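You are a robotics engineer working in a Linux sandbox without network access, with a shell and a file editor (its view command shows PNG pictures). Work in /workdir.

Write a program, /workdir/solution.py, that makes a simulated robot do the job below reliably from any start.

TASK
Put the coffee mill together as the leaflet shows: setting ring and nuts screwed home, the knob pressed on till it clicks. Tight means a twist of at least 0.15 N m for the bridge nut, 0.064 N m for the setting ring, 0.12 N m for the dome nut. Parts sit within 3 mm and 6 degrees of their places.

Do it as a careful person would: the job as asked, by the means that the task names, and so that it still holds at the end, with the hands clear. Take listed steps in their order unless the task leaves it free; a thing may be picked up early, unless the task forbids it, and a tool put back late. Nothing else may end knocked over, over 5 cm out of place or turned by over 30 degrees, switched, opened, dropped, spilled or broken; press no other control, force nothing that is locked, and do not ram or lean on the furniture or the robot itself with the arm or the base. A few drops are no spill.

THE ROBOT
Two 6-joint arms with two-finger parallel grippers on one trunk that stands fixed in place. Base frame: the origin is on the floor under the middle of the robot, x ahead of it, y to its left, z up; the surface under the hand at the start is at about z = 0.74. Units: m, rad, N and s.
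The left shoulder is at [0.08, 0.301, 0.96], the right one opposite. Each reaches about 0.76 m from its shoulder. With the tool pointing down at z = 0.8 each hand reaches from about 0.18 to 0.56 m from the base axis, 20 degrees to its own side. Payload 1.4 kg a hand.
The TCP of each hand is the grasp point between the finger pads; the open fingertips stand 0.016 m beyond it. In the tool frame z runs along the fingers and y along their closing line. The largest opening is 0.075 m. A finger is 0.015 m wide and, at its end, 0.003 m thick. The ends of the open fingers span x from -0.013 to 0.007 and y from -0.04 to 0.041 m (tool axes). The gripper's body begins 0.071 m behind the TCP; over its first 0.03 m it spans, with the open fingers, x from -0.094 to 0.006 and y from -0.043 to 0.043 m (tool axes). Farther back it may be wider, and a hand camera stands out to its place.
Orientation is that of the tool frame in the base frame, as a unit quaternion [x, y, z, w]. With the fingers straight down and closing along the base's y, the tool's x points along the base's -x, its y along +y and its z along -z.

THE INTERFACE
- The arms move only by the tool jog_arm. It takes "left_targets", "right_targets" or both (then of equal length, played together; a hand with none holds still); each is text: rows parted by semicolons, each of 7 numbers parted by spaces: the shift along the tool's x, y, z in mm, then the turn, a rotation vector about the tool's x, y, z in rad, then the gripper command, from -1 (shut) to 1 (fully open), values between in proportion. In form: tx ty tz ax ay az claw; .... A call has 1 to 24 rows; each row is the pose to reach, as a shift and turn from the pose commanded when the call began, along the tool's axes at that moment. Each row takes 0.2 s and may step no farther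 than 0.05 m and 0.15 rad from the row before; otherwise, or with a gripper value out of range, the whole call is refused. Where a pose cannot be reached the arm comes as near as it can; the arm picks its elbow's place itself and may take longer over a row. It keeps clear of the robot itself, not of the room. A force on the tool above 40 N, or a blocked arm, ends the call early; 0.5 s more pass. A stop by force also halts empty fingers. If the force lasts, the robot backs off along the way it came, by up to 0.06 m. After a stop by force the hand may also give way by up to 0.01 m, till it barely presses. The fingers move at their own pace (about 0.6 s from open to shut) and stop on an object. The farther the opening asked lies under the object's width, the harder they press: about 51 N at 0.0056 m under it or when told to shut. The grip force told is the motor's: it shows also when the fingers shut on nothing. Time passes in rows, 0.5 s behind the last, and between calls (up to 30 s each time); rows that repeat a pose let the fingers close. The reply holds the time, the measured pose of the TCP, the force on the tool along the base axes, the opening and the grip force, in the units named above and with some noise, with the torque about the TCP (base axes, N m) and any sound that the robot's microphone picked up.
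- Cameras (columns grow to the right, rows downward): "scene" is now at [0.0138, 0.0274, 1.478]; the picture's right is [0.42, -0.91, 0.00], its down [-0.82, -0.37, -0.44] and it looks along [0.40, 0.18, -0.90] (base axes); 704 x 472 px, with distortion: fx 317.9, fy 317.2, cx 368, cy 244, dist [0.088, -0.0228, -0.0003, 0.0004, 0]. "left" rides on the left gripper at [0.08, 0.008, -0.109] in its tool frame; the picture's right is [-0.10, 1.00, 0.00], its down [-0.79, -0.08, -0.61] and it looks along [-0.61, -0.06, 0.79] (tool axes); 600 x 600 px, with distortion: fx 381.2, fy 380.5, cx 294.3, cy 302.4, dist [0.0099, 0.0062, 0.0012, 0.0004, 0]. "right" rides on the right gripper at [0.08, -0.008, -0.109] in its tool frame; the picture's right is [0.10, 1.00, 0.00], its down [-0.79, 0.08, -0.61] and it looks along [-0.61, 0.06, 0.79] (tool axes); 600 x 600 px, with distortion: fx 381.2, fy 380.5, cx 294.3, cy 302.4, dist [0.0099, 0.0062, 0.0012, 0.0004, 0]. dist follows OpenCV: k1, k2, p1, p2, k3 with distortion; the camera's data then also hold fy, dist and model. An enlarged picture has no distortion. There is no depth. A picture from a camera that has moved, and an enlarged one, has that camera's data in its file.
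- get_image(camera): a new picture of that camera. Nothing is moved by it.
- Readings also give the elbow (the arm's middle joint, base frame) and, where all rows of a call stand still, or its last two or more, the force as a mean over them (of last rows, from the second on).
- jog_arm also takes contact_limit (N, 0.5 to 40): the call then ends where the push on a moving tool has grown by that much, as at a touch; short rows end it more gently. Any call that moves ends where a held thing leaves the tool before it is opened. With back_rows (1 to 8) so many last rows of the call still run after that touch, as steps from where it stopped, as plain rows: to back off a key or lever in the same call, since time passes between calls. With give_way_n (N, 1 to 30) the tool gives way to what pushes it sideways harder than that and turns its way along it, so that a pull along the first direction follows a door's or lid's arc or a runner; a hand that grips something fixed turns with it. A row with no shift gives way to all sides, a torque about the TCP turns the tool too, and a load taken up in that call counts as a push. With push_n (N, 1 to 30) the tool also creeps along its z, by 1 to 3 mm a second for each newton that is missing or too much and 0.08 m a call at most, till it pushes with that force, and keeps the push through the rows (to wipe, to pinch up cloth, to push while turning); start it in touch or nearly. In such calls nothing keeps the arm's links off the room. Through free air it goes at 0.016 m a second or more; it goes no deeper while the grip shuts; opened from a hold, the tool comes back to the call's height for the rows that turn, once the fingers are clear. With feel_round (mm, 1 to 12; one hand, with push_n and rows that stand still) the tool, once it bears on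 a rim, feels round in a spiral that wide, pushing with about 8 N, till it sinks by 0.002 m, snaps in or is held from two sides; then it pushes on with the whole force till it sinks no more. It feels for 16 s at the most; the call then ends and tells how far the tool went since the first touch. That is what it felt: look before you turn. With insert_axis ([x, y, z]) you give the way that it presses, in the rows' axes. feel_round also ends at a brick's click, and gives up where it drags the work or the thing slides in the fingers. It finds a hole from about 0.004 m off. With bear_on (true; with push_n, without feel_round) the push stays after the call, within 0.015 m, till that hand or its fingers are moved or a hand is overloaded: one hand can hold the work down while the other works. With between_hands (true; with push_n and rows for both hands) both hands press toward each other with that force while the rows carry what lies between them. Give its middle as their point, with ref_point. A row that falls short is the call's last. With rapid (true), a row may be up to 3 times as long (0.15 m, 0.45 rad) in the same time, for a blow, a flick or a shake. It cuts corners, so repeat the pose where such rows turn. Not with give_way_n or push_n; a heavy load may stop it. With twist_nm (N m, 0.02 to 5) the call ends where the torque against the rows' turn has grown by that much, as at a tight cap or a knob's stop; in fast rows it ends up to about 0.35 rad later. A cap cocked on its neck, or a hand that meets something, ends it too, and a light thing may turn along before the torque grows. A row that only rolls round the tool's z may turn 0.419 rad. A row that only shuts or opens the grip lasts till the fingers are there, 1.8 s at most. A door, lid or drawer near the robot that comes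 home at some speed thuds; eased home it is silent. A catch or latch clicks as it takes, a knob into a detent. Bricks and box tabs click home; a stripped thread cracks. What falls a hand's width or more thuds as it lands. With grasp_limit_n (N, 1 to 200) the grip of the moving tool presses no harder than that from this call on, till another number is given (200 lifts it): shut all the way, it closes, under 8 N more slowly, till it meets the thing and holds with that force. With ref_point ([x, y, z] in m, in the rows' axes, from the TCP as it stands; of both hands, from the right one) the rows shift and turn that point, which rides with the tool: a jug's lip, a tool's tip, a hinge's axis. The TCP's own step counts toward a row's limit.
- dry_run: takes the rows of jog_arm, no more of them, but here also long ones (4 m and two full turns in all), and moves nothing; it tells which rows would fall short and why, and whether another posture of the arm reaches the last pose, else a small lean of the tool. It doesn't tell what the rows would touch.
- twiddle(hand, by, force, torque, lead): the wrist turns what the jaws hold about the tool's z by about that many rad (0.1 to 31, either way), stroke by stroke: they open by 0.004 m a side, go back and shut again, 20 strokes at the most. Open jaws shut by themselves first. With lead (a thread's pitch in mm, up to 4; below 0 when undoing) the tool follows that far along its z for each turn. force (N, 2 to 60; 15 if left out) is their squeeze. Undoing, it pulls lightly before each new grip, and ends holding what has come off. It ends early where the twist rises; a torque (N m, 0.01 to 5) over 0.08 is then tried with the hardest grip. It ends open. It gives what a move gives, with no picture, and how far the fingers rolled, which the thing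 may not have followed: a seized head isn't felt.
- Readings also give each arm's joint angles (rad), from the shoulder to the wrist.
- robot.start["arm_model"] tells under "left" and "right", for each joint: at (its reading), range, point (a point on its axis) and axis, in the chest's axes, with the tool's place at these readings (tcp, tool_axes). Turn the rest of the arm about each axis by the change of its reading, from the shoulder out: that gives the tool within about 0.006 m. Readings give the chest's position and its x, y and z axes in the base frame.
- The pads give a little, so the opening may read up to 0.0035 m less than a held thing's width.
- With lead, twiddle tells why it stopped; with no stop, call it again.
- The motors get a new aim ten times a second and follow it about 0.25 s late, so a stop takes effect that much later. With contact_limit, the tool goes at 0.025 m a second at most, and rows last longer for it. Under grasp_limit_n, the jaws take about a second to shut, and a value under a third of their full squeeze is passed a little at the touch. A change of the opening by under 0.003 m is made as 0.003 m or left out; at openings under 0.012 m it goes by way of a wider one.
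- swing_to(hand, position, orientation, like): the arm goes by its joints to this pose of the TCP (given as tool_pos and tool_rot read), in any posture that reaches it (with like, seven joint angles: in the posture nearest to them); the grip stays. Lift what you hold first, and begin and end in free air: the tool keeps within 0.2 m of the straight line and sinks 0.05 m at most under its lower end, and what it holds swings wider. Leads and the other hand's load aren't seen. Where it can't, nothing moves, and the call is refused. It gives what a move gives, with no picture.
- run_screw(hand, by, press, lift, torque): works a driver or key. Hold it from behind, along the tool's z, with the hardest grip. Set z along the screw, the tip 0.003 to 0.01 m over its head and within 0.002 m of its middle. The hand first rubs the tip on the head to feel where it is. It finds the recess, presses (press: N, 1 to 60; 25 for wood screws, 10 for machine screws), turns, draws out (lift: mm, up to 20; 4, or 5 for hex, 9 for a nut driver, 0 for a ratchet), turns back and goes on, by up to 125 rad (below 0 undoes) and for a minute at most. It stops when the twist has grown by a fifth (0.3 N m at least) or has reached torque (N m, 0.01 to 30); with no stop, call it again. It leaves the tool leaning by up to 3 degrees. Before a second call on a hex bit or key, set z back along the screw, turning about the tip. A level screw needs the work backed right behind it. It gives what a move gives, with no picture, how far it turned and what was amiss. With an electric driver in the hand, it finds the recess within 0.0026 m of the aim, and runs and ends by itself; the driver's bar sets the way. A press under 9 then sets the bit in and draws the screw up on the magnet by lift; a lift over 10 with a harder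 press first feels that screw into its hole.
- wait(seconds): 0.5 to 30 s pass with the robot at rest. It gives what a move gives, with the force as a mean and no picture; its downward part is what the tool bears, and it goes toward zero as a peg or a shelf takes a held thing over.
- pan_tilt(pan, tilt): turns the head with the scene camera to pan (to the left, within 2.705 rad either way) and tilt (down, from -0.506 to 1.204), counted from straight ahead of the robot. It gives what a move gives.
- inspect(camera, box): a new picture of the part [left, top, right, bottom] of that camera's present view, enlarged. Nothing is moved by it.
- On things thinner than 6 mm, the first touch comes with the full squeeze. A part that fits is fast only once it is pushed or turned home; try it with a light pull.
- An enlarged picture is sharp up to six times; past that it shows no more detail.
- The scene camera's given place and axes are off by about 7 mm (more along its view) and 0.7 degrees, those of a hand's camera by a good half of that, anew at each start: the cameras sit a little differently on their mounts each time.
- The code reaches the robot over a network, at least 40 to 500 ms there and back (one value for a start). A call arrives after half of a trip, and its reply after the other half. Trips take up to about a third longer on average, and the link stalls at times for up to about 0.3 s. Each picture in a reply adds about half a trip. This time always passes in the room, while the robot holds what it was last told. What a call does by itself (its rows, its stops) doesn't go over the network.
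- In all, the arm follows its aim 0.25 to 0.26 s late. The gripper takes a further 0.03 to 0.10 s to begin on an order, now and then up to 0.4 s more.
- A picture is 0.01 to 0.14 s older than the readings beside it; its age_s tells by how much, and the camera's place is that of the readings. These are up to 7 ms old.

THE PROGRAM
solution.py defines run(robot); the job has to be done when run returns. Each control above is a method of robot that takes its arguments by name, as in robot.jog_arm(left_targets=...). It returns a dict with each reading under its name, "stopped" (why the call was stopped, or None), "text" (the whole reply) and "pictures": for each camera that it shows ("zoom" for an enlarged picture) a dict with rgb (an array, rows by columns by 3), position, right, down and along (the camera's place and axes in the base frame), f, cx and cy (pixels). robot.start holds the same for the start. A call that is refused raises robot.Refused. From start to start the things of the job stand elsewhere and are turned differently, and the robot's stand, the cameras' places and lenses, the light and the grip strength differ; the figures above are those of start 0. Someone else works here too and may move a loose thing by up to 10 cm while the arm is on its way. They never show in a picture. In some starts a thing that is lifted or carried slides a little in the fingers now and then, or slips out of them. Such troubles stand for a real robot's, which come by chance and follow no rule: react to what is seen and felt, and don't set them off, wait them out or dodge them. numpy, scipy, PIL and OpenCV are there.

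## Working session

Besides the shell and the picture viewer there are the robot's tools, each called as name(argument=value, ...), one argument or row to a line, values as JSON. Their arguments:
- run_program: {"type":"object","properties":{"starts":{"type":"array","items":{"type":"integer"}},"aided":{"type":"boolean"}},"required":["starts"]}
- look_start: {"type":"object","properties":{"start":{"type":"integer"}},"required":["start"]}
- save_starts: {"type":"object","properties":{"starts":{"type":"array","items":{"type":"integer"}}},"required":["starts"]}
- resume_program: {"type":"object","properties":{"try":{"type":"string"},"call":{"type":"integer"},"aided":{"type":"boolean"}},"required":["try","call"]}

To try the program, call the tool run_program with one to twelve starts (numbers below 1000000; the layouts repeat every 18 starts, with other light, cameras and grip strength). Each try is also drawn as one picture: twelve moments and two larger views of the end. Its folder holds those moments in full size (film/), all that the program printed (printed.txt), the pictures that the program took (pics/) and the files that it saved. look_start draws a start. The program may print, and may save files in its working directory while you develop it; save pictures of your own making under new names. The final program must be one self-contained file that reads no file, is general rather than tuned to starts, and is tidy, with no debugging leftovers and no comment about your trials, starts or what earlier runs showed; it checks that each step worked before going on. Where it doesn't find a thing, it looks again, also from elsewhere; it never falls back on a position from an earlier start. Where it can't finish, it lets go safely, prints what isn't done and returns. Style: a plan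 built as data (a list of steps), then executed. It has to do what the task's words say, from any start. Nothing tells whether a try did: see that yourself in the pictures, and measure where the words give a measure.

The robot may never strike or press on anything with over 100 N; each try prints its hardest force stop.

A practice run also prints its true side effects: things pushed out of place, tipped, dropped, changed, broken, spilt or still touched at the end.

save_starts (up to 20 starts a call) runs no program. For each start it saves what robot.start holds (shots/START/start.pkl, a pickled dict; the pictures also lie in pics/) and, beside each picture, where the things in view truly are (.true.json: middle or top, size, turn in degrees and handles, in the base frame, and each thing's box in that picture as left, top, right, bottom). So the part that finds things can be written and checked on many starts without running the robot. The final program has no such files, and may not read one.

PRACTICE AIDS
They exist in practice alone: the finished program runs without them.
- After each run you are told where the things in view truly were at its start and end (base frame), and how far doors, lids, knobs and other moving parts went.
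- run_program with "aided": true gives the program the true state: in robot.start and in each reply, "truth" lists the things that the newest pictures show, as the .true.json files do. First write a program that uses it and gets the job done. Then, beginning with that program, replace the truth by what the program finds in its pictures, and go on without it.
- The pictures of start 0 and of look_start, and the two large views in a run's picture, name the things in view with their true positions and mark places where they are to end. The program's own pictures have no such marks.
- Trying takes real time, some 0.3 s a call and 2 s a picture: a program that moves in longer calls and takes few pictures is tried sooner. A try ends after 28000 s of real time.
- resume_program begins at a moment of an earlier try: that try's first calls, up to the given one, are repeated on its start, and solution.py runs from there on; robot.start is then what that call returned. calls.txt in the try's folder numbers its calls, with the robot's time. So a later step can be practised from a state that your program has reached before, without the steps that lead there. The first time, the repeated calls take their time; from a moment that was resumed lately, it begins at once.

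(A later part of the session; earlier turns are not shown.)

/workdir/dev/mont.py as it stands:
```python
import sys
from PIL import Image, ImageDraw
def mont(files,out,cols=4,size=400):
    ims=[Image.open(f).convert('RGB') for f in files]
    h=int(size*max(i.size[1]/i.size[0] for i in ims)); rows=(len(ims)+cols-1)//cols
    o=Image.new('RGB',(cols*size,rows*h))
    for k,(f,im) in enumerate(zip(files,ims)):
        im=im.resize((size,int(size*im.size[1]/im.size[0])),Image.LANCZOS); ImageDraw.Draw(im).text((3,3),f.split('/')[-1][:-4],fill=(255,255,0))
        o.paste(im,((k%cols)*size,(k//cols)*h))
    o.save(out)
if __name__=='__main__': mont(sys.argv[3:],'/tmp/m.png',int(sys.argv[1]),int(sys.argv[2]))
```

View /workdir/runs/044_start1023/film.png

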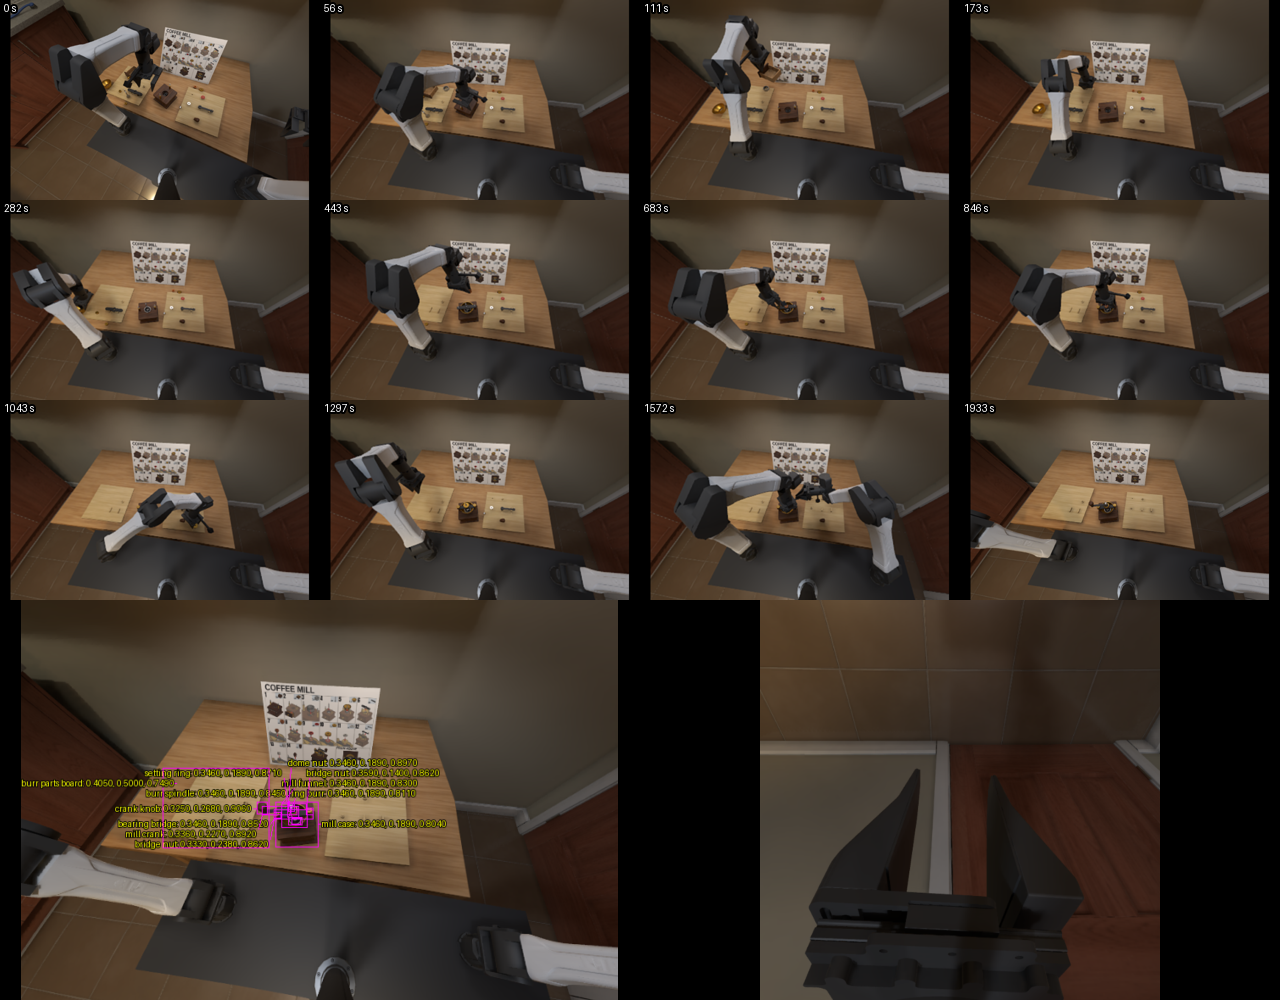

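```bash
cd /workdir && cat src/70_eyes.py src/55_match.py
```

```text
# ---------------------------------------------------------------- looking

Sighting = collections.namedtuple('Sighting', 'fit good')


class Eyes:
    """Takes pictures and lets the belief learn from them."""

    def __init__(self, rig):
        self.rig, self.world, self.belief = rig, rig.world, rig.world.belief
        self.whole = {camera: View(picture) for camera, picture in rig.robot.start['pictures'].items()}

    def camera(self, view):
        if view.camera == 'scene':
            return self.belief.follow(self.belief.fixed(view.told), 'scene camera')
        return self.world.arms[view.camera].camera()

    def picture(self, camera, points=None, least=150):
        """A new picture, enlarged around the points if any are given."""
        whole, robot = self.whole[camera], self.rig.robot
        whole.camera = camera
        if points is None:
            view = View(robot.get_image(camera=camera)['pictures'][camera])
        else:
            whole.T = self.camera(whole).T
            pixels = np.clip(whole.project(points), 0, whole.size)
            aspect = whole.size / whole.size[0]
            half = min(max((np.ptp(pixels, axis=0) / aspect).max() * 0.55 + 12, least / 2), whole.size[0] / 2) * aspect
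            middle = np.clip((pixels.min(0) + pixels.max(0)) / 2, half, whole.size - half)
            view = View(robot.inspect(camera=camera, box=np.r_[middle - half, middle + half].astype(int).tolist())
                        ['pictures']['zoom'])
        view.camera, whole.told = camera, view.told
        if camera != 'scene':
            arm = self.world.arms[camera]
            arm.read(view.told @ inv(arm.mount))
        view.T = self.camera(view).T
        return view

    def mosaic(self, points, f=1600.0):
        """One sharp picture from the head of all that lies around the points, put together from enlarged ones."""
        whole = self.whole['scene']
        whole.T = self.camera(whole).T
        pixels, size = np.clip(whole.project(points), 1, whole.size - 1), whole.size * whole.f / f
        low = np.minimum(pixels.min(0), whole.size - size)
        high = np.maximum(pixels.max(0) - size, low)
        corners = itertools.product(*map(np.linspace, low, high, np.ceil((high - low) / size / 0.9).astype(int) + 1))
        boxes = [np.r_[at, at + size].astype(int).tolist() for at in corners
                 if ((pixels >= at) & (pixels <= at + size)).all(1).any()]
        tiles = [self.rig.robot.inspect(camera='scene', box=box)['pictures']['zoom'] for box in boxes]
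        view = stitched(tiles, f)
        view.camera = 'scene'
        view.T = self.camera(view).T
        return view

    def blinds(self, view):
        """The parts of the robot that may hide something in a view."""
        solids = [(PLATE, pose())]
        for hand, arm in self.world.arms.items():
            solids += arm.solids()[:2 if hand == view.camera else None]
        return solids

    def in_the_way(self, view, body, blinds):
        back = inv(view.T)
        return [(shape, back @ T) for shape, T in blinds + [(other.shape, other.T) for other in self.world.known(body)]]

    def fit(self, view, body, blinds):
        frame = body.seen_from(self.camera(view))
        return frame, match(view, body.shape, frame.T, self.belief.doubt(frame), self.in_the_way(view, body, blinds))

    def measure(self, view, body, blinds, least=0.4):
        """Fit a body to a view, and learn from that if the fit is good. Returns the fit and whether it was."""
        frame, fit = self.fit(view, body, blinds)
        good = bool(fit) and fit.quality >= least and fit.surprise < 30
        if good:
            self.belief.learn(frame.J, fit.information, fit.pull)
            if not body.parent:
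                self.world.keep_above_floor(body)
            view.T = self.camera(view).T
        return Sighting(fit, good)

    def follow_slide(self, view, body, pinch):
        """Allow for a small or a large slide in the fingers if the picture shows edges that only a slide explains."""
        blinds, before = self.blinds(view), self.belief.state()
        stay, others = self.fit(view, body, blinds)[1], self.in_the_way(view, body, blinds)
        for size in (1, 3.5)[:1 + (stay.quality < 0.45)] if stay else ():
            body.unsettle((2.5 * size * MM, 0.3 * MM, 2.5 * size * MM), (0.02, 0.1 * size, 0.02), pinch)
            slid = self.fit(view, body, blinds)[1]
            better = slid.merit() > max(stay.merit() + 0.06, 0.42)
            if better and preference(view, body.shape, (slid.T, stay.T), others, 0.6 * MM) > 0.2:
                return
            self.belief.restore(before)

    def tell_ends(self, view, body):
        """A round body may have much the same outline either way round. Turn it over if its finer edges say so."""
        blinds, before = self.blinds(view), self.belief.state()
        stay = self.fit(view, body, blinds)[1]
        body.turn_over()
        body.unsettle(1.5 * MM, 0.05)
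        over, good = self.measure(view, body, blinds, max(stay.quality - 0.12, 0.42) if stay else 1.0)
        if not good or preference(view, body.shape, (over.T, stay.T), self.in_the_way(view, body, blinds), 0.6 * MM) < 0.15:
            self.belief.restore(before)

    def measure_all(self, view, bodies, blinds):
        """Measure the bodies in turn. Returns how well those on the table fit, and the good fits by body."""
        seen = {body: self.measure(view, body, blinds) for body in bodies}
        tried = [each for body, each in seen.items() if each.fit and not isinstance(body.parent, Arm)]
        weights = [min(len(fit.trace.points), 100) + 1 for fit, _ in tried]
        score = np.average([fit.quality * good for fit, good in tried], weights=weights) if len(tried) > 1 else 1.0
        return score, {body: fit for body, (fit, good) in seen.items() if good}

    def take_in(self, view, apart=()):
        """Learn from all known things that show in a view. Returns the good fits by body.

        Where a hand's wide view shows little as expected, its arm or the mill may be farther off than was thought."""
        blinds, case, sizes = self.blinds(view), self.world['case'], {}
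        for body in self.world.known(self.world['leaflet'], *apart):
            pixels = view.project(apply(body.T, body.shape.skin[0]))
            pixels = pixels[view.within(pixels)]
            if len(pixels) > (8 if body.kind in BOARDS else 60):
                sizes[body] = body.kind not in BOARDS, np.ptp(pixels, axis=0).sum() * len(pixels)
        shown, before = sorted(sizes, key=sizes.get, reverse=True), self.belief.state()
        score, fits = self.measure_all(view, shown, blinds)
        if score > 0.44 or view.camera == 'scene' or view.f > 1.2 * self.whole[view.camera].f:
            return fits
        best = max(score + 0.12, 0.42), fits, self.belief.state()
        guesses = [(self.world.arms[view.camera].unlearn, body) for body in shown if not isinstance(body.parent, Arm)][:4]
        guesses += [(lambda: case.unsettle((12 * MM, 12 * MM, 0), (0, 0, 0.08)), case)] * (case in shown and not case.parent)
        for loosen, anchor in guesses:
            self.belief.restore(before)
            loosen()
            trial = self.measure_all(view, sorted(shown, key=lambda body: body is not anchor), blinds)
            best = max(best, (*trial, self.belief.state()), key=first)
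        self.belief.restore(best[2])
        view.T = self.camera(view).T
        return best[1]

    def look(self, arm, *bodies):
        """Look at these bodies with a hand's camera. Returns the good fits by body."""
        points = np.vstack([apply(body.T, body.shape.corners) for body in bodies]) if bodies else None
        return self.take_in(self.picture(arm.hand, points, 200))

    def glance(self, body):
        """Look at a body from the head, which sees across the hands' line of sight."""
        return self.take_in(self.picture('scene', apply(body.T, body.shape.corners), 118))

    def find_fingers(self, arm):
        """Learn from the fingers' outline how the hand's camera really sits."""
        tips = [(x, y, z) for x in (-0.02, 0.007) for y in (-arm.opening / 2, arm.opening / 2) for z in (-0.02, TIP)]
        view = self.picture(arm.hand, apply(arm.T, tips), 230)
        frame = arm.frame().seen_from(arm.camera())
        fit = match(view, fingers_shape(arm.opening), frame.T, self.belief.doubt(frame), [(PALM, frame.T @ shift(z=0.012))])
        if fit and fit.quality > 0.25:
            self.belief.learn(frame.J, fit.information, fit.pull)
# ---------------------------------------------------------------- fitting a shape to a picture

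class Trace:
    """The visible edges of a shape at T (camera's frame), and how a nudge of T would move them across themselves."""

    def __init__(self, view, shape, T, others, count=160):
        self.view, self.shape = view, shape
        self.points, self.edges = visible_edges(view, shape, T, others, count)
        self.move(T)

    def move(self, T):
        view, shape = self.view, self.shape
        self.T = T
        there = apply(T, self.points)
        self.pixels = view.pixels(there)
        self.normals = edge_normals(view, shape, T, self.points, self.edges)
        self.zoom = view.f / max(np.median(there[:, 2]), 0.03) if len(there) else 1.0
        push = np.c_[self.normals, -(self.normals * there[:, :2]).sum(1) / there[:, 2]] * view.f / there[:, 2:]
        twist = np.cross(there - T[:3, 3], push)
        if shape.turned:
            twist -= np.outer(twist @ T[:3, 2], T[:3, 2])
        swell = (push * (unit(shape.sides[self.edges].sum(1)) @ T[:3, :3].T)).sum(1)
        self.slopes = np.c_[push, twist, swell]


class Fit:
    """A shape drawn onto the edges of a picture, beginning at start. It is expected at mean, with that doubt.

    A seventh unknown lets the shape swell a little, so that bevels and glare do not pass for distance."""

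    def __init__(self, view, shape, start, mean, doubt, others, width):
        stiffness = np.linalg.inv(np.pad(doubt, (0, 1)) + spread([2e-5] * 3, [2e-4] * 3, 1.5e-4))
        trace = Trace(view, shape, start, others)
        self.T, self.quality, self.trace = start, 0.0, trace
        finest = max(0.8, 0.16 * MM * trace.zoom)
        widths = np.geomspace(max(width, finest), finest, 2 + int(2 * np.log2(max(width / finest, 1))))
        for k, width in enumerate(widths):
            if k and k == len(widths) - 2:
                trace = Trace(view, shape, self.T, others)
            if len(trace.points) < 12:
                return
            trace.move(self.T)
            J = trace.slopes
            offsets, strengths = peaks(view.contrast(trace.pixels, trace.normals, int(3 * width + 2)))
            home, step = np.r_[gap(self.T, mean), 0], np.zeros(7)
            for _ in range(4):
                near = strengths * np.exp(-0.5 * ((offsets - (J @ step)[:, None]) / width) ** 2)
                total = near.sum(1)
                found, trust = (near * offsets).sum(1) / (total + 1e-12), total / (total + 0.15)
                weights = trust * min(0.25, 16 / len(J)) / width ** 2
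                information, pull = J.T @ (J * weights[:, None]), J.T @ (weights * found)
                step = np.linalg.solve(information * 8 + stiffness, pull * 8 + stiffness @ home)
            self.T = nudged(self.T, step[:6])
        self.trace, self.hits = trace, near.max(1)
        self.quality = float(self.hits.mean())
        share = information[:6, 6] / (information[6, 6] + stiffness[6, 6])
        self.information = information[:6, :6] - np.outer(share, information[6, :6])
        self.pull = pull[:6] - share * pull[6] - self.information @ home[:6]
        moved = np.linalg.solve(self.information + stiffness[:6, :6], self.pull)
        self.surprise = float(moved @ stiffness[:6, :6] @ moved)

    def merit(self):
        return self.quality - 0.006 * self.surprise if self.quality else -1.0

    def lopsided(self):
        """By how much the edges are seen less well on the worst side of the outline than overall."""
        sides = np.maximum(unit(self.trace.pixels - self.trace.pixels.mean(0)) @ circle(1, 12).T, 0) ** 2
        return self.quality - (self.hits @ sides / (sides.sum(0) + 1e-9)).min()

    def crosswise(self):
        """The share of the edges seen that run across the most of them: 0 for lines that run side by side, 0.5 for a circle."""
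        return np.linalg.eigvalsh((self.trace.normals.T * self.hits) @ self.trace.normals)[0] / self.hits.sum()


def likely_starts(view, trace, doubt, count=3):
    """Poses within the doubt at which the traced edges lie best on those of the picture."""
    T, pixels = trace.T, trace.pixels
    there = apply(T, trace.points)
    centre = there.mean(0)
    flat = np.c_[np.eye(2), -centre[:2] / centre[2]] * view.f / centre[2]
    slide = flat @ np.c_[np.eye(3), -skew(centre - T[:3, 3])]
    scatter = slide @ doubt @ slide.T + np.eye(2)
    gain = doubt @ slide.T @ np.linalg.inv(scatter)
    sizes, ways = np.linalg.eigh(doubt - gain @ slide @ doubt)
    root = ways * np.sqrt(np.maximum(sizes, 0))
    _, bends, modes = np.linalg.svd(trace.slopes[:, :6] @ root / np.sqrt(len(pixels)), full_matrices=False)
    scale = min(1.0, 1 / (trace.shape.grain * trace.zoom) * 1.3, 3.0 / max(bends[0], 1e-3))
    steps = [np.linspace(-2.4, 2.4, n + 1)[:-1] + 2.4 / n for n in np.clip(bends[:3] * scale, 0, 3).round().astype(int) * 2 + 1]
    reach = np.minimum(np.sqrt(np.diag(scatter)) * 3.5 + 2, 200)
    edges = EdgeMap(view, pixels.min(0) - reach - 3 * bends[0], pixels.max(0) + reach + 3 * bends[0], scale)
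    reach = np.ceil(reach * scale).astype(int)
    shifts = np.stack(np.meshgrid(*(np.arange(-r, r + 1) / scale for r in reach)), -1)
    unlikely = 0.006 * np.einsum('ijk,kl,ijl->ij', shifts, np.linalg.inv(scatter), shifts)
    some = np.linspace(0, len(pixels) - 1, min(len(pixels), 70)).astype(int)
    found = []
    for amounts in itertools.product(*steps):
        bend = root @ modes[:3].T @ amounts
        score = edges.slide(view.pixels(apply(nudged(T, bend), trace.points[some])), trace.normals[some], reach)
        score = score - unlikely - 0.006 * np.dot(amounts, amounts)
        found += [(score[at], bend + gain @ shifts[at]) for at in summits(score, count)]
    found.sort(key=first, reverse=True)
    kept = []
    for score, nudge in found:
        apart = (np.sqrt(np.mean((trace.slopes[:, :6] @ (nudge - other)) ** 2)) * scale > 1.6 for other in kept)
        if len(kept) < count and score > found[0][0] - 0.12 and all(apart):
            kept.append(nudge)
    return [nudged(T, nudge) for nudge in kept], 1.6 / scale


def summits(score, count):
    """Where a table has its highest local maxima."""
    score = np.ascontiguousarray(score, np.float32)
    rows, columns = np.nonzero(score >= cv2.dilate(score, np.ones((5, 5), np.uint8)))
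    best = np.argsort(-score[rows, columns])[:count]
    return list(zip(rows[best], columns[best]))


def match(view, shape, T, doubt, others):
    """The best fit of a shape that is expected at T (camera's frame), or None if too little of it shows."""
    trace = Trace(view, shape, T, others)
    if len(trace.points) < 16:
        return None
    slopes = trace.slopes[:, :6]
    width = 1.5 * np.sqrt(np.mean(((slopes @ doubt) * slopes).sum(1)))
    starts = [T]
    if width > max(2.0, 0.6 * shape.grain * trace.zoom):
        starts, width = likely_starts(view, trace, doubt)
    return max((Fit(view, shape, start, T, doubt, others, width) for start in starts), key=Fit.merit)


def preference(view, shape, poses, others, apart):
    """By how much the edges that only the first of two poses has are seen better than those that only the second has."""
    traces, seen = [Trace(view, shape, T, others, 700) for T in poses], []
    for trace, other in (traces, traces[::-1]):
        own = cKDTree(other.pixels).query(trace.pixels)[0] > apart * trace.zoom
        offsets, strengths = peaks(view.contrast(trace.pixels, trace.normals, 6))
        hits = (strengths * np.exp(-0.5 * (offsets / max(0.35 * apart * trace.zoom, 0.8)) ** 2)).max(1)
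        seen.append(np.mean([*hits[own], *[0.3] * 6]))
    return seen[0] - seen[1]
```

```bash
cd /workdir && cat src/90_plan.py && cat src/50_belief.py && cat dev/common.py dev/seq.py
```

```text
# ---------------------------------------------------------------- the plan

PLAN = [
    Step('find', 'case'),
    Step('stand', 'case'),
    Step('slide', 'drawer', -39, (63.3, 54.6), drop=26),
    Step('shut', 'drawer', -39),
    Step('lower', 'ring burr', 62, (72,)),
    Step('lower', 'spindle', 53, (75, 58)),
    Step('lower', 'funnel', 72, (157, 80), 'ring burr'),
    Step('lower', 'bridge', 108, (157, 128.4)),
    Step('lower', 'bush', 110, (157.3, 147, 136, 116), 'spindle'),
    Step('screw', 'bridge nut 1', 116.4, (128.4,), x=51, thread=6.5, pitch=1.0, torque=0.26),
    Step('screw', 'bridge nut 2', 116.4, (128.4,), x=-51, thread=6.5, pitch=1.0, torque=0.26),
    Step('lower', 'thrust washer', 125, (157.3, 147, 136), 'spindle', drop=1),
    Step('screw', 'setting ring', 127, (157.3, 147), 'spindle', thread=5.5, pitch=1.25, torque=0.15, held='setting ring'),
    Step('lower', 'lock washer', 136, (157.3, 147), 'spindle', drop=1),
    Step('key', 'crank', 138, (157.3, 147), 'spindle'),
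    Step('screw', 'dome nut', 148, (157.3,), 'spindle', thread=5.5, pitch=1.0, torque=0.205, held='crank', brim=5.5),
    Step('press', 'knob', 148, (164.6,), 'crank', x=82),
    Step('point', 'dome nut', 153.5, guide='spindle'),
    Step('shut', 'drawer', -39),
]
ATTEMPTS = 8


def carry_out(mill, step):
    """Do a step, and whenever it goes wrong begin it anew from how things then lie, in another posture."""
    for arm in mill.world.arms.values():
        arm.shunned.clear()
    for attempt in range(ATTEMPTS):
        try:
            if step.action != 'find':
                mill.hands.finder.seek(mill.case)
                mill.regain(step)
            getattr(mill, step.action)(step)
            mill.world[step.name].fitted = step.name != 'case'
            return
        except Trouble as trouble:
            if attempt == ATTEMPTS - 1:
                raise
            print(f'Trying again, as {trouble}.')
            recover(mill, trouble.body if isinstance(trouble, Lost) else None, attempt > 0)


def recover(mill, lost, thoroughly):
    """Get ready for another attempt. A lost thing has to be looked for anew, unless it is already a part of the mill."""
    for arm in mill.world.arms.values():
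        arm.shunned.append(arm.T)
        if thoroughly or lost is mill.case:
            with contextlib.suppress(Trouble):
                mill.rig.park(arm)
    if lost and not lost.fitted:
        lost.known = False


def withdraw(hands):
    """Put down whatever is still held, and take both hands clear."""
    for arm in sorted(hands.world.arms.values(), key=lambda arm: not arm.load):
        with contextlib.suppress(Trouble):
            if arm.load:
                hands.set_aside(arm.load)
        with contextlib.suppress(Trouble):
            hands.rig.park(arm)


def run(robot):
    rig = Rig(robot, World(robot.start))
    mill = Mill(Hands(rig, Eyes(rig)))
    left = list(PLAN)
    try:
        while left:
            carry_out(mill, left[0])
            left.pop(0)
        print('The mill is put together.')
    except Exception as trouble:
        print(f'Stopped, as {trouble}. Not done:', ', '.join(dict.fromkeys(step.name for step in left)))
    withdraw(mill.hands)
# ---------------------------------------------------------------- what is known, and how well

class Frame:
    """A pose, and how a change in each of the unknowns would nudge it."""

    def __init__(self, T, J):
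        self.T, self.J = T, J

    def __matmul__(self, local):
        T = self.T @ local
        J = self.J.copy()
        J[:3] -= skew(T[:3, 3] - self.T[:3, 3]) @ self.J[3:]
        return Frame(T, J)

    def seen_from(self, other):
        local = inv(other.T) @ self.T
        return Frame(local, twice(other.T[:3, :3].T) @ (self.J - (other @ local).J))


def twice(R):
    return np.kron(np.eye(2), R)


def spread(*deviations):
    return np.diag(np.square(np.hstack(deviations)))


def about_point(point, shifts, turns):
    """The doubt of a pose that may shift, and turn about a point away from its origin."""
    lever = np.eye(6)
    lever[:3, 3:] = skew(point)
    return lever @ spread(np.broadcast_to(shifts, 3), np.broadcast_to(turns, 3)) @ lever.T


class Belief:
    """One Kalman filter over all unknown poses and calibrations."""

    ROOM = 240

    def __init__(self):
        self.values, self.slots = {}, {}
        self.P = np.zeros((self.ROOM, self.ROOM))

    def put(self, name, value, covariance):
        """Set an unknown afresh, independent of all others."""
        if name not in self.slots:
            used = max((s.stop for s in self.slots.values()), default=0)
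            self.slots[name] = slice(used, used + len(covariance))
        s = self.slots[name]
        self.values[name] = value
        self.P[s] = self.P[:, s] = 0
        self.P[s, s] = covariance

    def blur(self, name, covariance, keep=1.0):
        s = self.slots[name]
        if keep < 1:
            self.values[name] = self.values[name] * keep
            self.P[s] *= keep
            self.P[:, s] *= keep
        self.P[s, s] += covariance

    def state(self):
        return dict(self.values), self.P.copy()

    def restore(self, state):
        self.values, self.P = dict(state[0]), state[1].copy()

    def fixed(self, T):
        return Frame(T, np.zeros((6, self.ROOM)))

    def follow(self, parent, name):
        """The frame that the unknown pose of this name makes within its parent."""
        frame = parent @ self.values[name]
        frame.J[:, self.slots[name]] += twice(parent.T[:3, :3])
        return frame

    def replace(self, name, frame):
        """Let the unknown pose of this name be a frame derived from the others."""
        s = self.slots[name]
        rows = frame.J @ self.P
        own = rows @ frame.J.T
        self.P[s], self.P[:, s] = rows, rows.T
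        self.P[s, s] = own
        self.values[name] = frame.T

    def doubt(self, frame):
        return frame.J @ self.P @ frame.J.T

    def learn(self, J, information, pull):
        """Take in a measurement of J times the unknowns: its information, and that times the surprise."""
        PJ = self.P @ J.T
        gain = PJ @ np.linalg.inv(np.eye(len(J)) + information @ J @ PJ)
        step = gain @ pull
        self.P -= gain @ information @ PJ.T
        self.P = (self.P + self.P.T) / 2
        for name, value in self.values.items():
            change = step[self.slots[name]]
            self.values[name] = nudged(value, change) if value.ndim == 2 else value + change

    def observe(self, J, surprise, deviations):
        weights = np.diag(1 / np.square(deviations))
        self.learn(J, weights, weights @ surprise)
import pickle, glob, json, sys, time
for _f in sorted(glob.glob('/workdir/src/*.py')): exec(compile(open(_f).read(),_f,'exec'))
np.set_printoptions(precision=2, suppress=True, linewidth=200)
import sys,glob,os,json,numpy as np
run=glob.glob('/workdir/runs/*start'+sys.argv[1])[-1]; a,b=map(int,sys.argv[2:4])
calls=[l.split() for l in open(run+'/calls.txt') if l.split()[0].isdigit()]
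fs=sorted((f for f in glob.glob(run+'/pics/*.png') if not os.path.basename(f).startswith('000')),key=lambda f:int(os.path.basename(f).split('_')[0])); it=iter(fs); out=[]; mv=''
for c in calls:
    if c[3] in('inspect','get_image'):
        f=next(it); n=int(os.path.basename(f).split('_')[0]); d=json.load(open(f[:-4]+'.json'))
        if a<=n<=b: out.append(f"{mv} {n}{'H' if d['position'][2]>1.3 else ''}/{d['f']/100:.0f}")
        mv=''
    else: mv+='.' if c[3]=='jog_arm' else 'S'
print(''.join(out))
```

```bash
cd /workdir && python3 dev/seq.py 1015 1030 1140; grep -n "lock washer" src/*.py | head -20; cat src/62_world.py
```

```text
........................... 1045/4 1046/11S..S...S. 1056/4 1057/11. 1059/11. 1062/11... 1066/11... 1070/11S.. 1074/4. 1076/8... 1080/8.. 1083/8... 1087/8....... 1095/8.. 1098/8.. 1101/8.. 1104/11S.. 1108/4 1109/11S. 1112/4 1113/11S. 1116/4 1117/11S..S... 1126/4 1127/11S...S 1133H/3 1134H/16 1135H/16 1136H/16 1137H/16 1138H/16 1139H/16 1140H/16
src/40_shapes.py:65:    'lock washer': turned('steel', tube(4.6, 11.9, 1.8)),
src/45_rest.py:10:ON_RESTS = ('bridge', 'crank', 'thrust washer', 'lock washer')
src/75_holds.py:62:    'lock washer': [(on_axis(1), 23.8, (3.0, 0.8), 0.9, 0)],
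src/90_plan.py:17:    Step('lower', 'lock washer', 136, (157.3, 147), 'spindle', drop=1),
# ---------------------------------------------------------------- the things on the table

class Body:
    """A thing whose pose is kept within its parent: the room (None), the arm that holds it, or the case."""

    def __init__(self, name, kind, belief):
        self.name, self.kind, self.belief = name, kind, belief
        self.shape = SHAPES[kind]
        self.cloud = self.shape.cloud()
        if kind in BOARDS:
            self.cloud = self.cloud[self.cloud[:, 2] > BOARD]
        self.parent, self.known, self.fitted = None, False, False
        self.hints, self.missed_at = [], []
        belief.put(kind + ' size', np.zeros(1), spread(0.2 * MM / self.shape.radius))

    def frame(self):
        return self.belief.follow(self.parent.frame() if self.parent else self.belief.fixed(pose()), self.name)

    def seen_from(self, camera):
        """Where its shape shows to a camera: nearer than it is, if it is a little larger than that shape."""
        frame, size = self.frame().seen_from(camera), self.kind + ' size'
        middle = apply(frame.T, self.shape.centre)
        frame.J[:3, self.belief.slots[size]] = -middle[:, None]
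        return Frame(shift(*-middle * self.belief.values[size]) @ frame.T, frame.J)

    @property
    def T(self):
        return self.frame().T

    @property
    def local(self):
        return self.belief.values[self.name]

    def put(self, T, doubt, parent=None):
        self.belief.put(self.name, T, doubt)
        self.parent, self.known = parent, True

    def hand_to(self, parent):
        frame = self.frame()
        self.belief.replace(self.name, frame.seen_from(parent.frame()) if parent else frame)
        self.parent = parent

    def respin(self, by):
        """Count the turn of a round body from elsewhere."""
        self.belief.values[self.name] = self.local @ turn(z=by)

    def turn_over(self):
        self.belief.values[self.name] = self.local @ shift(*2 * self.shape.centre) @ turn(x=np.pi)

    def sink(self, by):
        self.belief.values[self.name] = shift(z=-by) @ self.local

    def unsettle(self, shifts, turns, about=None):
        """It may have moved by about this much (m, rad) along its parent's axes, turning about a point of its own."""
        point = self.local[:3, :3] @ (self.shape.centre if about is None else about)
        self.belief.blur(self.name, about_point(point, shifts, turns))

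    def level_at(self, height, deviation=0.2 * MM):
        """It is known to stand upright at this height within its parent."""
        frame = self.belief.follow(self.belief.fixed(pose()), self.name)
        self.belief.observe(frame.J[2:5], np.r_[height - frame.T[2, 3], rotvec(swing(frame.T[:3, 2], UP))[:2]],
                            (deviation, 0.004, 0.004))


class World:
    """The arms, the things and the room between them."""

    def __init__(self, start):
        self.belief = Belief()
        self.arms = {hand: Arm(hand, start, self.belief) for hand in SIDES}
        self.bodies = {name: Body(name, name.rstrip(' 12'), self.belief) for name in NAMES}
        self.belief.put('scene camera', pose(), spread(5 * MM, 5 * MM, 9 * MM, [0.01] * 3))

    def __getitem__(self, name):
        return self.bodies[name]

    def other(self, arm):
        return next(other for other in self.arms.values() if other is not arm)

    def known(self, *apart):
        return [body for body in self.bodies.values() if body.known and getattr(body.parent, 'known', True) and body not in apart]

    def floor(self, points, margin=0.002):
        """Height of the table or board under the points; a board counts from margin outside its edges."""
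        height = np.full(points.shape[:-1], TABLE)
        for board in (self[name] for name in BOARDS if self[name].known):
            within = np.abs(apply(inv(board.local), points)[..., :2]) < board.shape.high[:2] + margin
            height[within.all(-1)] = TABLE + BOARD
        return height

    def inland(self, points):
        """How far points are within the outline of both boards, where the table is sure to be."""
        corners = np.vstack([apply(self[name].T, self[name].shape.corners)[:, :2] for name in BOARDS])
        sides = ConvexHull(corners).equations
        return -(points[..., :2] @ sides[:, :2].T + sides[:, 2]).max(-1)

    def elbow_room(self, points, *apart):
        """How far points are from the nearest thing, seen from above."""
        things = np.vstack([apply(body.T, body.cloud) for body in self.known(*apart)])
        return cKDTree(things[:, :2]).query(points[..., :2])[0]

    def keep_above_floor(self, body):
        """A body that seems sunk into the table or a board lies that much higher."""
        points = apply(body.T, body.shape.corners)
        sunk = (self.floor(points, -0.005) - points[:, 2]).max()
        if sunk > 0.0015 and body.kind not in FACING:
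            self.belief.observe(body.frame().J[2:3], np.array([sunk]), [0.0015])
            body.unsettle(1.5 * MM, 0)

    def obstacles(self, arm, *apart, arms=True):
        """Points on all that an arm must keep clear of, other than the table and the boards' tops."""
        clouds = [apply(body.T, body.cloud) for body in self.known(arm.load, *apart)]
        clouds += [other.skin() for other in self.arms.values() if arms and other is not arm]
        edges = [np.linspace(PLATE.high * (1, -1, 1), PLATE.high, 60) - UP * below for below in (0, 0.028, 0.056)]
        return np.vstack(clouds + edges)

    def headroom(self, tools, opening):
        """How far the fingers and the housings are above the table, for one tool pose or many."""
        rooms = []
        for corners in hand_corners(opening):
            points = corners @ np.swapaxes(tools[..., :3, :3], -1, -2) + tools[..., None, :3, 3]
            room = np.minimum(points[..., 2] - self.floor(points), box_distance(points, PLATE.low, PLATE.high))
            rooms.append(room.min(-1))
        return rooms

    def clearance(self, hand, T, opening, obstacles, floor=True):
        """The least gap around the fingers, and around the rest of the arm, with the tool at T."""
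        fingers, rest = self.headroom(T, opening)
        fingers = fingers if floor else 1.0
        near = apply(inv(T), obstacles[((obstacles - apply(T, (0, 0, -0.09))) ** 2).sum(1) < 0.19 ** 2])
        fingers = finger_distance(near[near[:, 2] > -0.1], opening).min(initial=fingers)
        near = near[near[:, 2] < -0.03]
        rest = min(box_distance(near, *box).min(initial=rest) for box in HOUSINGS)
        for (radius, _), (a, b) in list(zip(LINKS, link_ends(hand, inverse(hand, T))))[1:]:
            tall = obstacles[obstacles[:, 2] > min(a[2], b[2]) - 0.08] - a
            along = np.clip(tall @ (b - a) / norm(b - a) ** 2, 0, 1)
            rest = min(np.linalg.norm(tall - np.outer(along, b - a), axis=1).min(initial=1), b[2] - TABLE - BOARD,
                       rest + radius) - radius
        return fingers, rest

    def load_clearance(self, shape, T, obstacles):
        corners = apply(T, shape.corners)
        near = obstacles[((obstacles - apply(T, shape.centre)) ** 2).sum(1) < (shape.radius + 0.05) ** 2]
        return box_distance(apply(inv(T), near), shape.low, shape.high).min(initial=(corners[:, 2] - self.floor(corners)).min())
```

```bash
cd /workdir && cat src/80_hands.py; grep -n "def visible_edges" -A45 src/30_view.py
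```

```text
# ---------------------------------------------------------------- taking up and putting down

ROUGH = (1.2 * MM, 1.2 * MM, 3 * MM, 0.025, 0.025, 0.025)


class Hands:
    """Moves things about, watching them all the way."""

    def __init__(self, rig, eyes):
        self.rig, self.eyes, self.world, self.belief = rig, eyes, rig.world, rig.world.belief
        self.finder = Finder(rig, eyes)

    def approach(self, arm, body, grip, tool):
        """Bring the open hand before a body, to grip it with the tool at this pose. Tells whether that still suits."""
        if body.shape.turned:
            body.respin(yaw_of(inv(body.T) @ tool @ inv(grip.tool)))
        self.rig.park(self.world.other(arm))
        self.rig.travel(arm, arm.nearest(tool @ shift(z=-grip.back)), grip.opening)
        suits = self.finder.confirm(arm, body)
        if body.shape.turned:
            body.respin(yaw_of(inv(body.T) @ tool @ inv(grip.tool)))
        return suits

    def take(self, arm, body, grip):
        """Close the fingers on a body that lies before them."""
        rig, eyes = self.rig, self.eyes
        for back in (grip.back, grip.back - 0.016):
            rig.glide(arm, body.T @ grip.tool @ shift(z=-back))
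            eyes.look(arm, body)
        rig.settle(arm, body.T @ grip.tool @ shift(z=-back), tolerances=ROUGH)
        rig.glide(arm, body.T @ grip.tool @ shift(z=-0.001), pace=0.3)
        eyes.look(arm, body)
        rig.settle(arm, body.T @ grip.tool, tolerances=(1.1 * MM, 1.1 * MM, 0.7 * MM, 0.025, 0.025, 0.025))
        rig.grip(arm, 0.0, 200 if body.kind == 'case' else 40)
        if not -0.0045 < arm.opening - grip.width < 0.003:
            rig.grip(arm, grip.opening)
            rig.glide(arm, arm.T @ shift(z=-grip.back))
            raise Lost(body, 'is not between the fingers')
        body.hand_to(arm)
        arm.load, arm.grip = body, grip
        body.unsettle((0.3 * MM, 1.5 * MM, 0.3 * MM), (0.04, 0.012, 0.04), grip.place[:3, 3])
        self.between_pads(body, grip)
        if body.kind == 'funnel':
            body.unsettle(0.5 * MM, 0.1, grip.place[:3, 3])

    def between_pads(self, body, grip):
        """The pads centre what they hold, and square up its flat or straight sides."""
        place = self.belief.follow(self.belief.fixed(pose()), body.name) @ grip.place
        axes = place.T[:3, {'knob': [], 'bridge': [2], 'crank': [2]}.get(body.kind, [0, 2])].T
        self.belief.observe(np.vstack([place.J[1], np.cross(axes, (0, 1, 0)) @ place.J[3:]]),
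                            -np.r_[place.T[1, 3], axes[:, 1]], [0.25 * MM] + [0.015] * len(axes))

    def watch(self, arm, least=300):
        """Look at what an arm holds and at what is around it. The body may have slid in the fingers, or out."""
        body, eyes = arm.load, self.eyes
        if arm.opening < arm.grip.width * 0.5 - 0.001:
            body.hand_to(None)
            arm.load = None
            raise Lost(body, 'has slipped out of the fingers')
        view = eyes.picture(arm.hand, apply(body.T, body.shape.corners), least)
        eyes.follow_slide(view, body, arm.grip.place[:3, 3])
        return eyes.take_in(view)

    def lift(self, arm, way):
        self.rig.glide(arm, shift(*way) @ arm.T, pace=0.4)
        arm.load.unsettle(0.2 * MM, 0.015, arm.grip.place[:3, 3])
        self.watch(arm, 200)

    def carry(self, arm, T):
        """Bring the held body to about this pose. Returns the good fits of a look around there."""
        try:
            self.rig.travel(arm, arm.nearest(T @ inv(arm.load.local)))
        finally:
            fits = self.watch(arm, 600)
        return fits

    def hold_at(self, arm, *stations):
        """The station and the pose that are best for a body as an arm holds it. The fingers may have to stop a little short."""
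        grips, obstacles = [copy.copy(arm.grip) for _ in range(3)], self.world.obstacles(arm, arms=False)
        for short, grip in enumerate(grips):
            grip.tool, grip.cost = inv(arm.load.local) @ shift(z=-1.5 * short * MM), 2 * short
        options = [Holds(self.world, arm, station, grips, obstacles) for station in stations]
        for holds in sorted(options, key=lambda holds: holds.costs.min()):
            if (at := holds.best()) is not None:
                return holds.station, holds.station.poses[at[0]]
        raise Trouble(f'the {arm.load.name} cannot be put there as it is held')

    def let_go(self, arm, parent=None, fall=0.0):
        body, grip = arm.load, arm.grip
        body.hand_to(parent)
        arm.load = None
        self.rig.grip(arm, grip.opening)
        body.sink(fall)
        body.unsettle((0.7 * MM, 0.7 * MM, 1.5 * MM), 0.03)
        self.rig.glide(arm, arm.T @ shift(z=-grip.back), pace=0.4)

    def put_down(self, arm, *stations):
        rig, body = self.rig, arm.load
        station, goal = self.hold_at(arm, *stations)
        self.carry(arm, shift(*station.way) @ goal)
        for height, pace in ((0.004, 0.4), (-0.002, 0.15)):
            rig.glide(arm, shift(z=height) @ goal @ inv(body.local), pace=pace)
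        self.let_go(arm)
        if goal[2, 2] > 0.99 and body.kind != 'crank':
            body.level_at(goal[2, 3], 0.3 * MM)
        self.finder.confirm(arm, body)

    def set_aside(self, body):
        """Put a body on a free spot, if need be just as it is held."""
        stations = stages(self.world, body)
        arm = body.parent if isinstance(body.parent, Arm) else self.fetch(body, stations[0])
        as_held = [shift(z=0.004) @ rested(body.shape, T @ body.T) for T in spun(pose(), 12)]
        self.put_down(arm, *stations, *(Station(shift(*spot) @ as_held, cost=20) for spot in free_spots(self.world, body)[0]))

    def drag(self, body, ways):
        """Draw a body along the first of these ways that a hand can go, with the shut fingers resting on it."""
        world, rig, pinch = self.world, self.rig, grips_for(body)[0]
        touches = [touch(pitch) for pitch in np.radians(np.arange(-65, 66, 10))]

        def top():
            spot, cloud = (body.T @ pinch.place)[:2, 3], apply(body.T, body.cloud)
            return shift(*spot, cloud[np.hypot(*(cloud[:, :2] - spot).T) < pinch.width / 2 + 0.005, 2].max())

        for way, arm in itertools.product(ways, world.arms.values()):
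            holds = Holds(world, arm, Station(spun(top(), 24), way), touches, world.obstacles(arm, body, arms=False))
            if (at := holds.best()) is not None:
                break
        else:
            raise Trouble(f'the {body.name} cannot be drawn clear')
        tool = inv(top()) @ holds.tools[at]
        rig.park(world.other(arm))
        rig.travel(arm, arm.nearest(top() @ tool @ shift(z=-0.025)), 0.0)
        self.eyes.look(arm)
        rig.settle(arm, top() @ tool @ shift(z=-0.02), tolerances=ROUGH)
        self.eyes.look(arm, body)
        rig.glide(arm, shift(z=0.004) @ top() @ tool, pace=0.3)
        rig.settle(arm, shift(z=0.004) @ top() @ tool, tolerances=ROUGH)
        pressed = shift(z=-0.004) @ top() @ tool
        rig.glide(arm, pressed, shift(*way) @ pressed, pace=0.12)
        rig.glide(arm, shift(z=0.025) @ arm.T, pace=0.3)
        body.known = False

    def fetch(self, body, station):
        """Get hold of a body in a way that will do at the station, changing hands or grips if need be."""
        if isinstance(arm := body.parent, Arm):
            with contextlib.suppress(Trouble):
                if arm.grip.misses < 2 and self.hold_at(arm, station):
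                    return arm
            self.set_aside(body)
        changes = 0
        for _ in range(12):
            self.finder.seek(body)
            way = station.way if body.parent else UP * 0.025
            try:
                arm, grip, tool, stop = route(self.world, body, station, CHANGE_OF_GRIP * (1 + changes ** 2))
            except Trouble:
                self.finder.close_up(body)
                if hemmed_in(self.world, body):
                    self.drag(body, ways_out(self.world, body)[:4])
                raise
            if self.approach(arm, body, grip, tool):
                self.take(arm, body, grip)
                self.lift(arm, way)
                if stop is station:
                    return arm
                self.put_down(arm, stop)
                changes += 1
        raise Trouble(f'no good hold on the {body.name}')
106:def visible_edges(view, shape, T, others=(), count=200):
107-    """Points on the visible edges of a shape at T (camera's frame), in the shape's own frame.
108-
109-    Returns the points and the edge that each is on."""
110-    eye = -T[:3, :3].T @ T[:3, 3]
111-    facing = np.einsum('ijk,ik->ij', shape.sides, eye - shape.ends[:, 0]) > 0
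112-    edges = np.flatnonzero((facing[:, 0] != facing[:, 1]) | shape.crease & facing[:, 0])
113-    ends = apply(T, shape.ends[edges])
114-    edges, ends = edges[ends[:, :, 2].max(1) > 0.02], ends[ends[:, :, 2].max(1) > 0.02]
115-    seen = np.clip(view.pixels(ends), -view.size, 2 * view.size)
116-    length = np.linalg.norm(seen[:, 1] - seen[:, 0], axis=1)
117-    total = np.cumsum(length)
118-    if not len(edges) or total[-1] < 8:
119-        return np.zeros((0, 3)), np.zeros(0, int)
120-    marks = np.arange(1.0, total[-1], max(2.0, total[-1] / (count * 8)))
121-    k = np.searchsorted(total, marks)
122-    part = ((total[k] - marks) / length[k])[:, None]
123-    edges = edges[k]
124-    points = shape.ends[edges, 0] * part + shape.ends[edges, 1] * (1 - part)
125-    there = apply(T, points)
126-    keep = np.flatnonzero((there[:, 2] > 0.02) & view.within(view.pixels(there)))
127-    if len(keep) > 1.5 * count:
128-        keep = keep[np.linspace(0, len(keep) - 1, int(1.5 * count)).astype(int)]
129-    keep = keep[~hidden(there[keep], [(shape, T), *others])]
130-    return points[keep], edges[keep]
131-
132-
133-def edge_normals(view, shape, T, points, edges):
134-    way = unit(shape.ends[edges, 1] - shape.ends[edges, 0])
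135-    along = unit(view.pixels(apply(T, points + way * 1e-4)) - view.pixels(apply(T, points)))
136-    return np.c_[-along[:, 1], along[:, 0]]
137-
138-
139-def peaks(contrast, count=4):
140-    """Offsets and strengths of the sharpest edges in each row of a contrast table."""
141-    left, middle, right = contrast[:, :-2], contrast[:, 1:-1], contrast[:, 2:]
142-    strength = np.where((middle > left) & (middle >= right), middle, 0)
143-    best = np.argsort(-strength, 1)[:, :count]
144-    left, middle, right, strength = (np.take_along_axis(v, best, 1) for v in (left, middle, right, strength))
145-    offset = best + 1 - (contrast.shape[1] - 1) / 2 + 0.5 * (left - right) / np.minimum(left - 2 * middle + right, -1e-6)
146-    return np.where(strength > 0, offset, 1e3), strength ** 2 / (strength ** 2 + 0.07 ** 2)
147-
148-
149-def gradients(tone):
150-    """The products xx, xy and yy of a picture's gradients, with hue weighted as in colour_change."""
151-    mix = np.vstack([np.full(3, 1 / 3), np.sqrt(2) * (np.eye(3) - 1 / 3)]).astype(np.float32)
```

```bash
cd /workdir && ls runs/044_start1015/pics | awk -F_ '$1>=940 && $1<=1130' | grep png | tr '\n' ' '; python3 dev/seq.py 1015 880 1046; python3 dev/mont.py 5 300 $(for n in 1045 1046 1074 1076 1087 1095 1098 1101 1104 1108 1109 1113 1117 1126 1127; do ls runs/044_start1015/pics/${n}_*.png; done)
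```

```text
1006_zoom.png 1016_zoom.png 1045_left.png 1046_zoom.png 1056_right.png 1057_zoom.png 1059_zoom.png 1062_zoom.png 1066_zoom.png 1070_zoom.png 1074_zoom.png 1076_zoom.png 1080_zoom.png 1083_zoom.png 1087_zoom.png 1095_zoom.png 1098_zoom.png 1101_zoom.png 1104_zoom.png 1108_right.png 1109_zoom.png 1112_right.png 1113_zoom.png 1116_right.png 1117_zoom.png 1126_left.png 1127_zoom.png 941_right.png 946_left.png 949_zoom.png 957_zoom.png 964_zoom.png 972_zoom.png 981_zoom.png 991_zoom.png 998_zoom.png . 881/11. 883/11.. 886/11..... 892/11S.. 896/4. 898/8. 900/8..... 906/8.. 909/8..... 915/8.. 918/8.. 921/8.. 924/11S.. 928/4 929/11S... 935/4.. 938/4.. 941/4.S.. 946/4.. 949/8....... 957/8...... 964/8....... 972/8....... 981/8......... 991/8...... 998/8....... 1006/8......... 1016/8........................... 1045/4 1046/11
```

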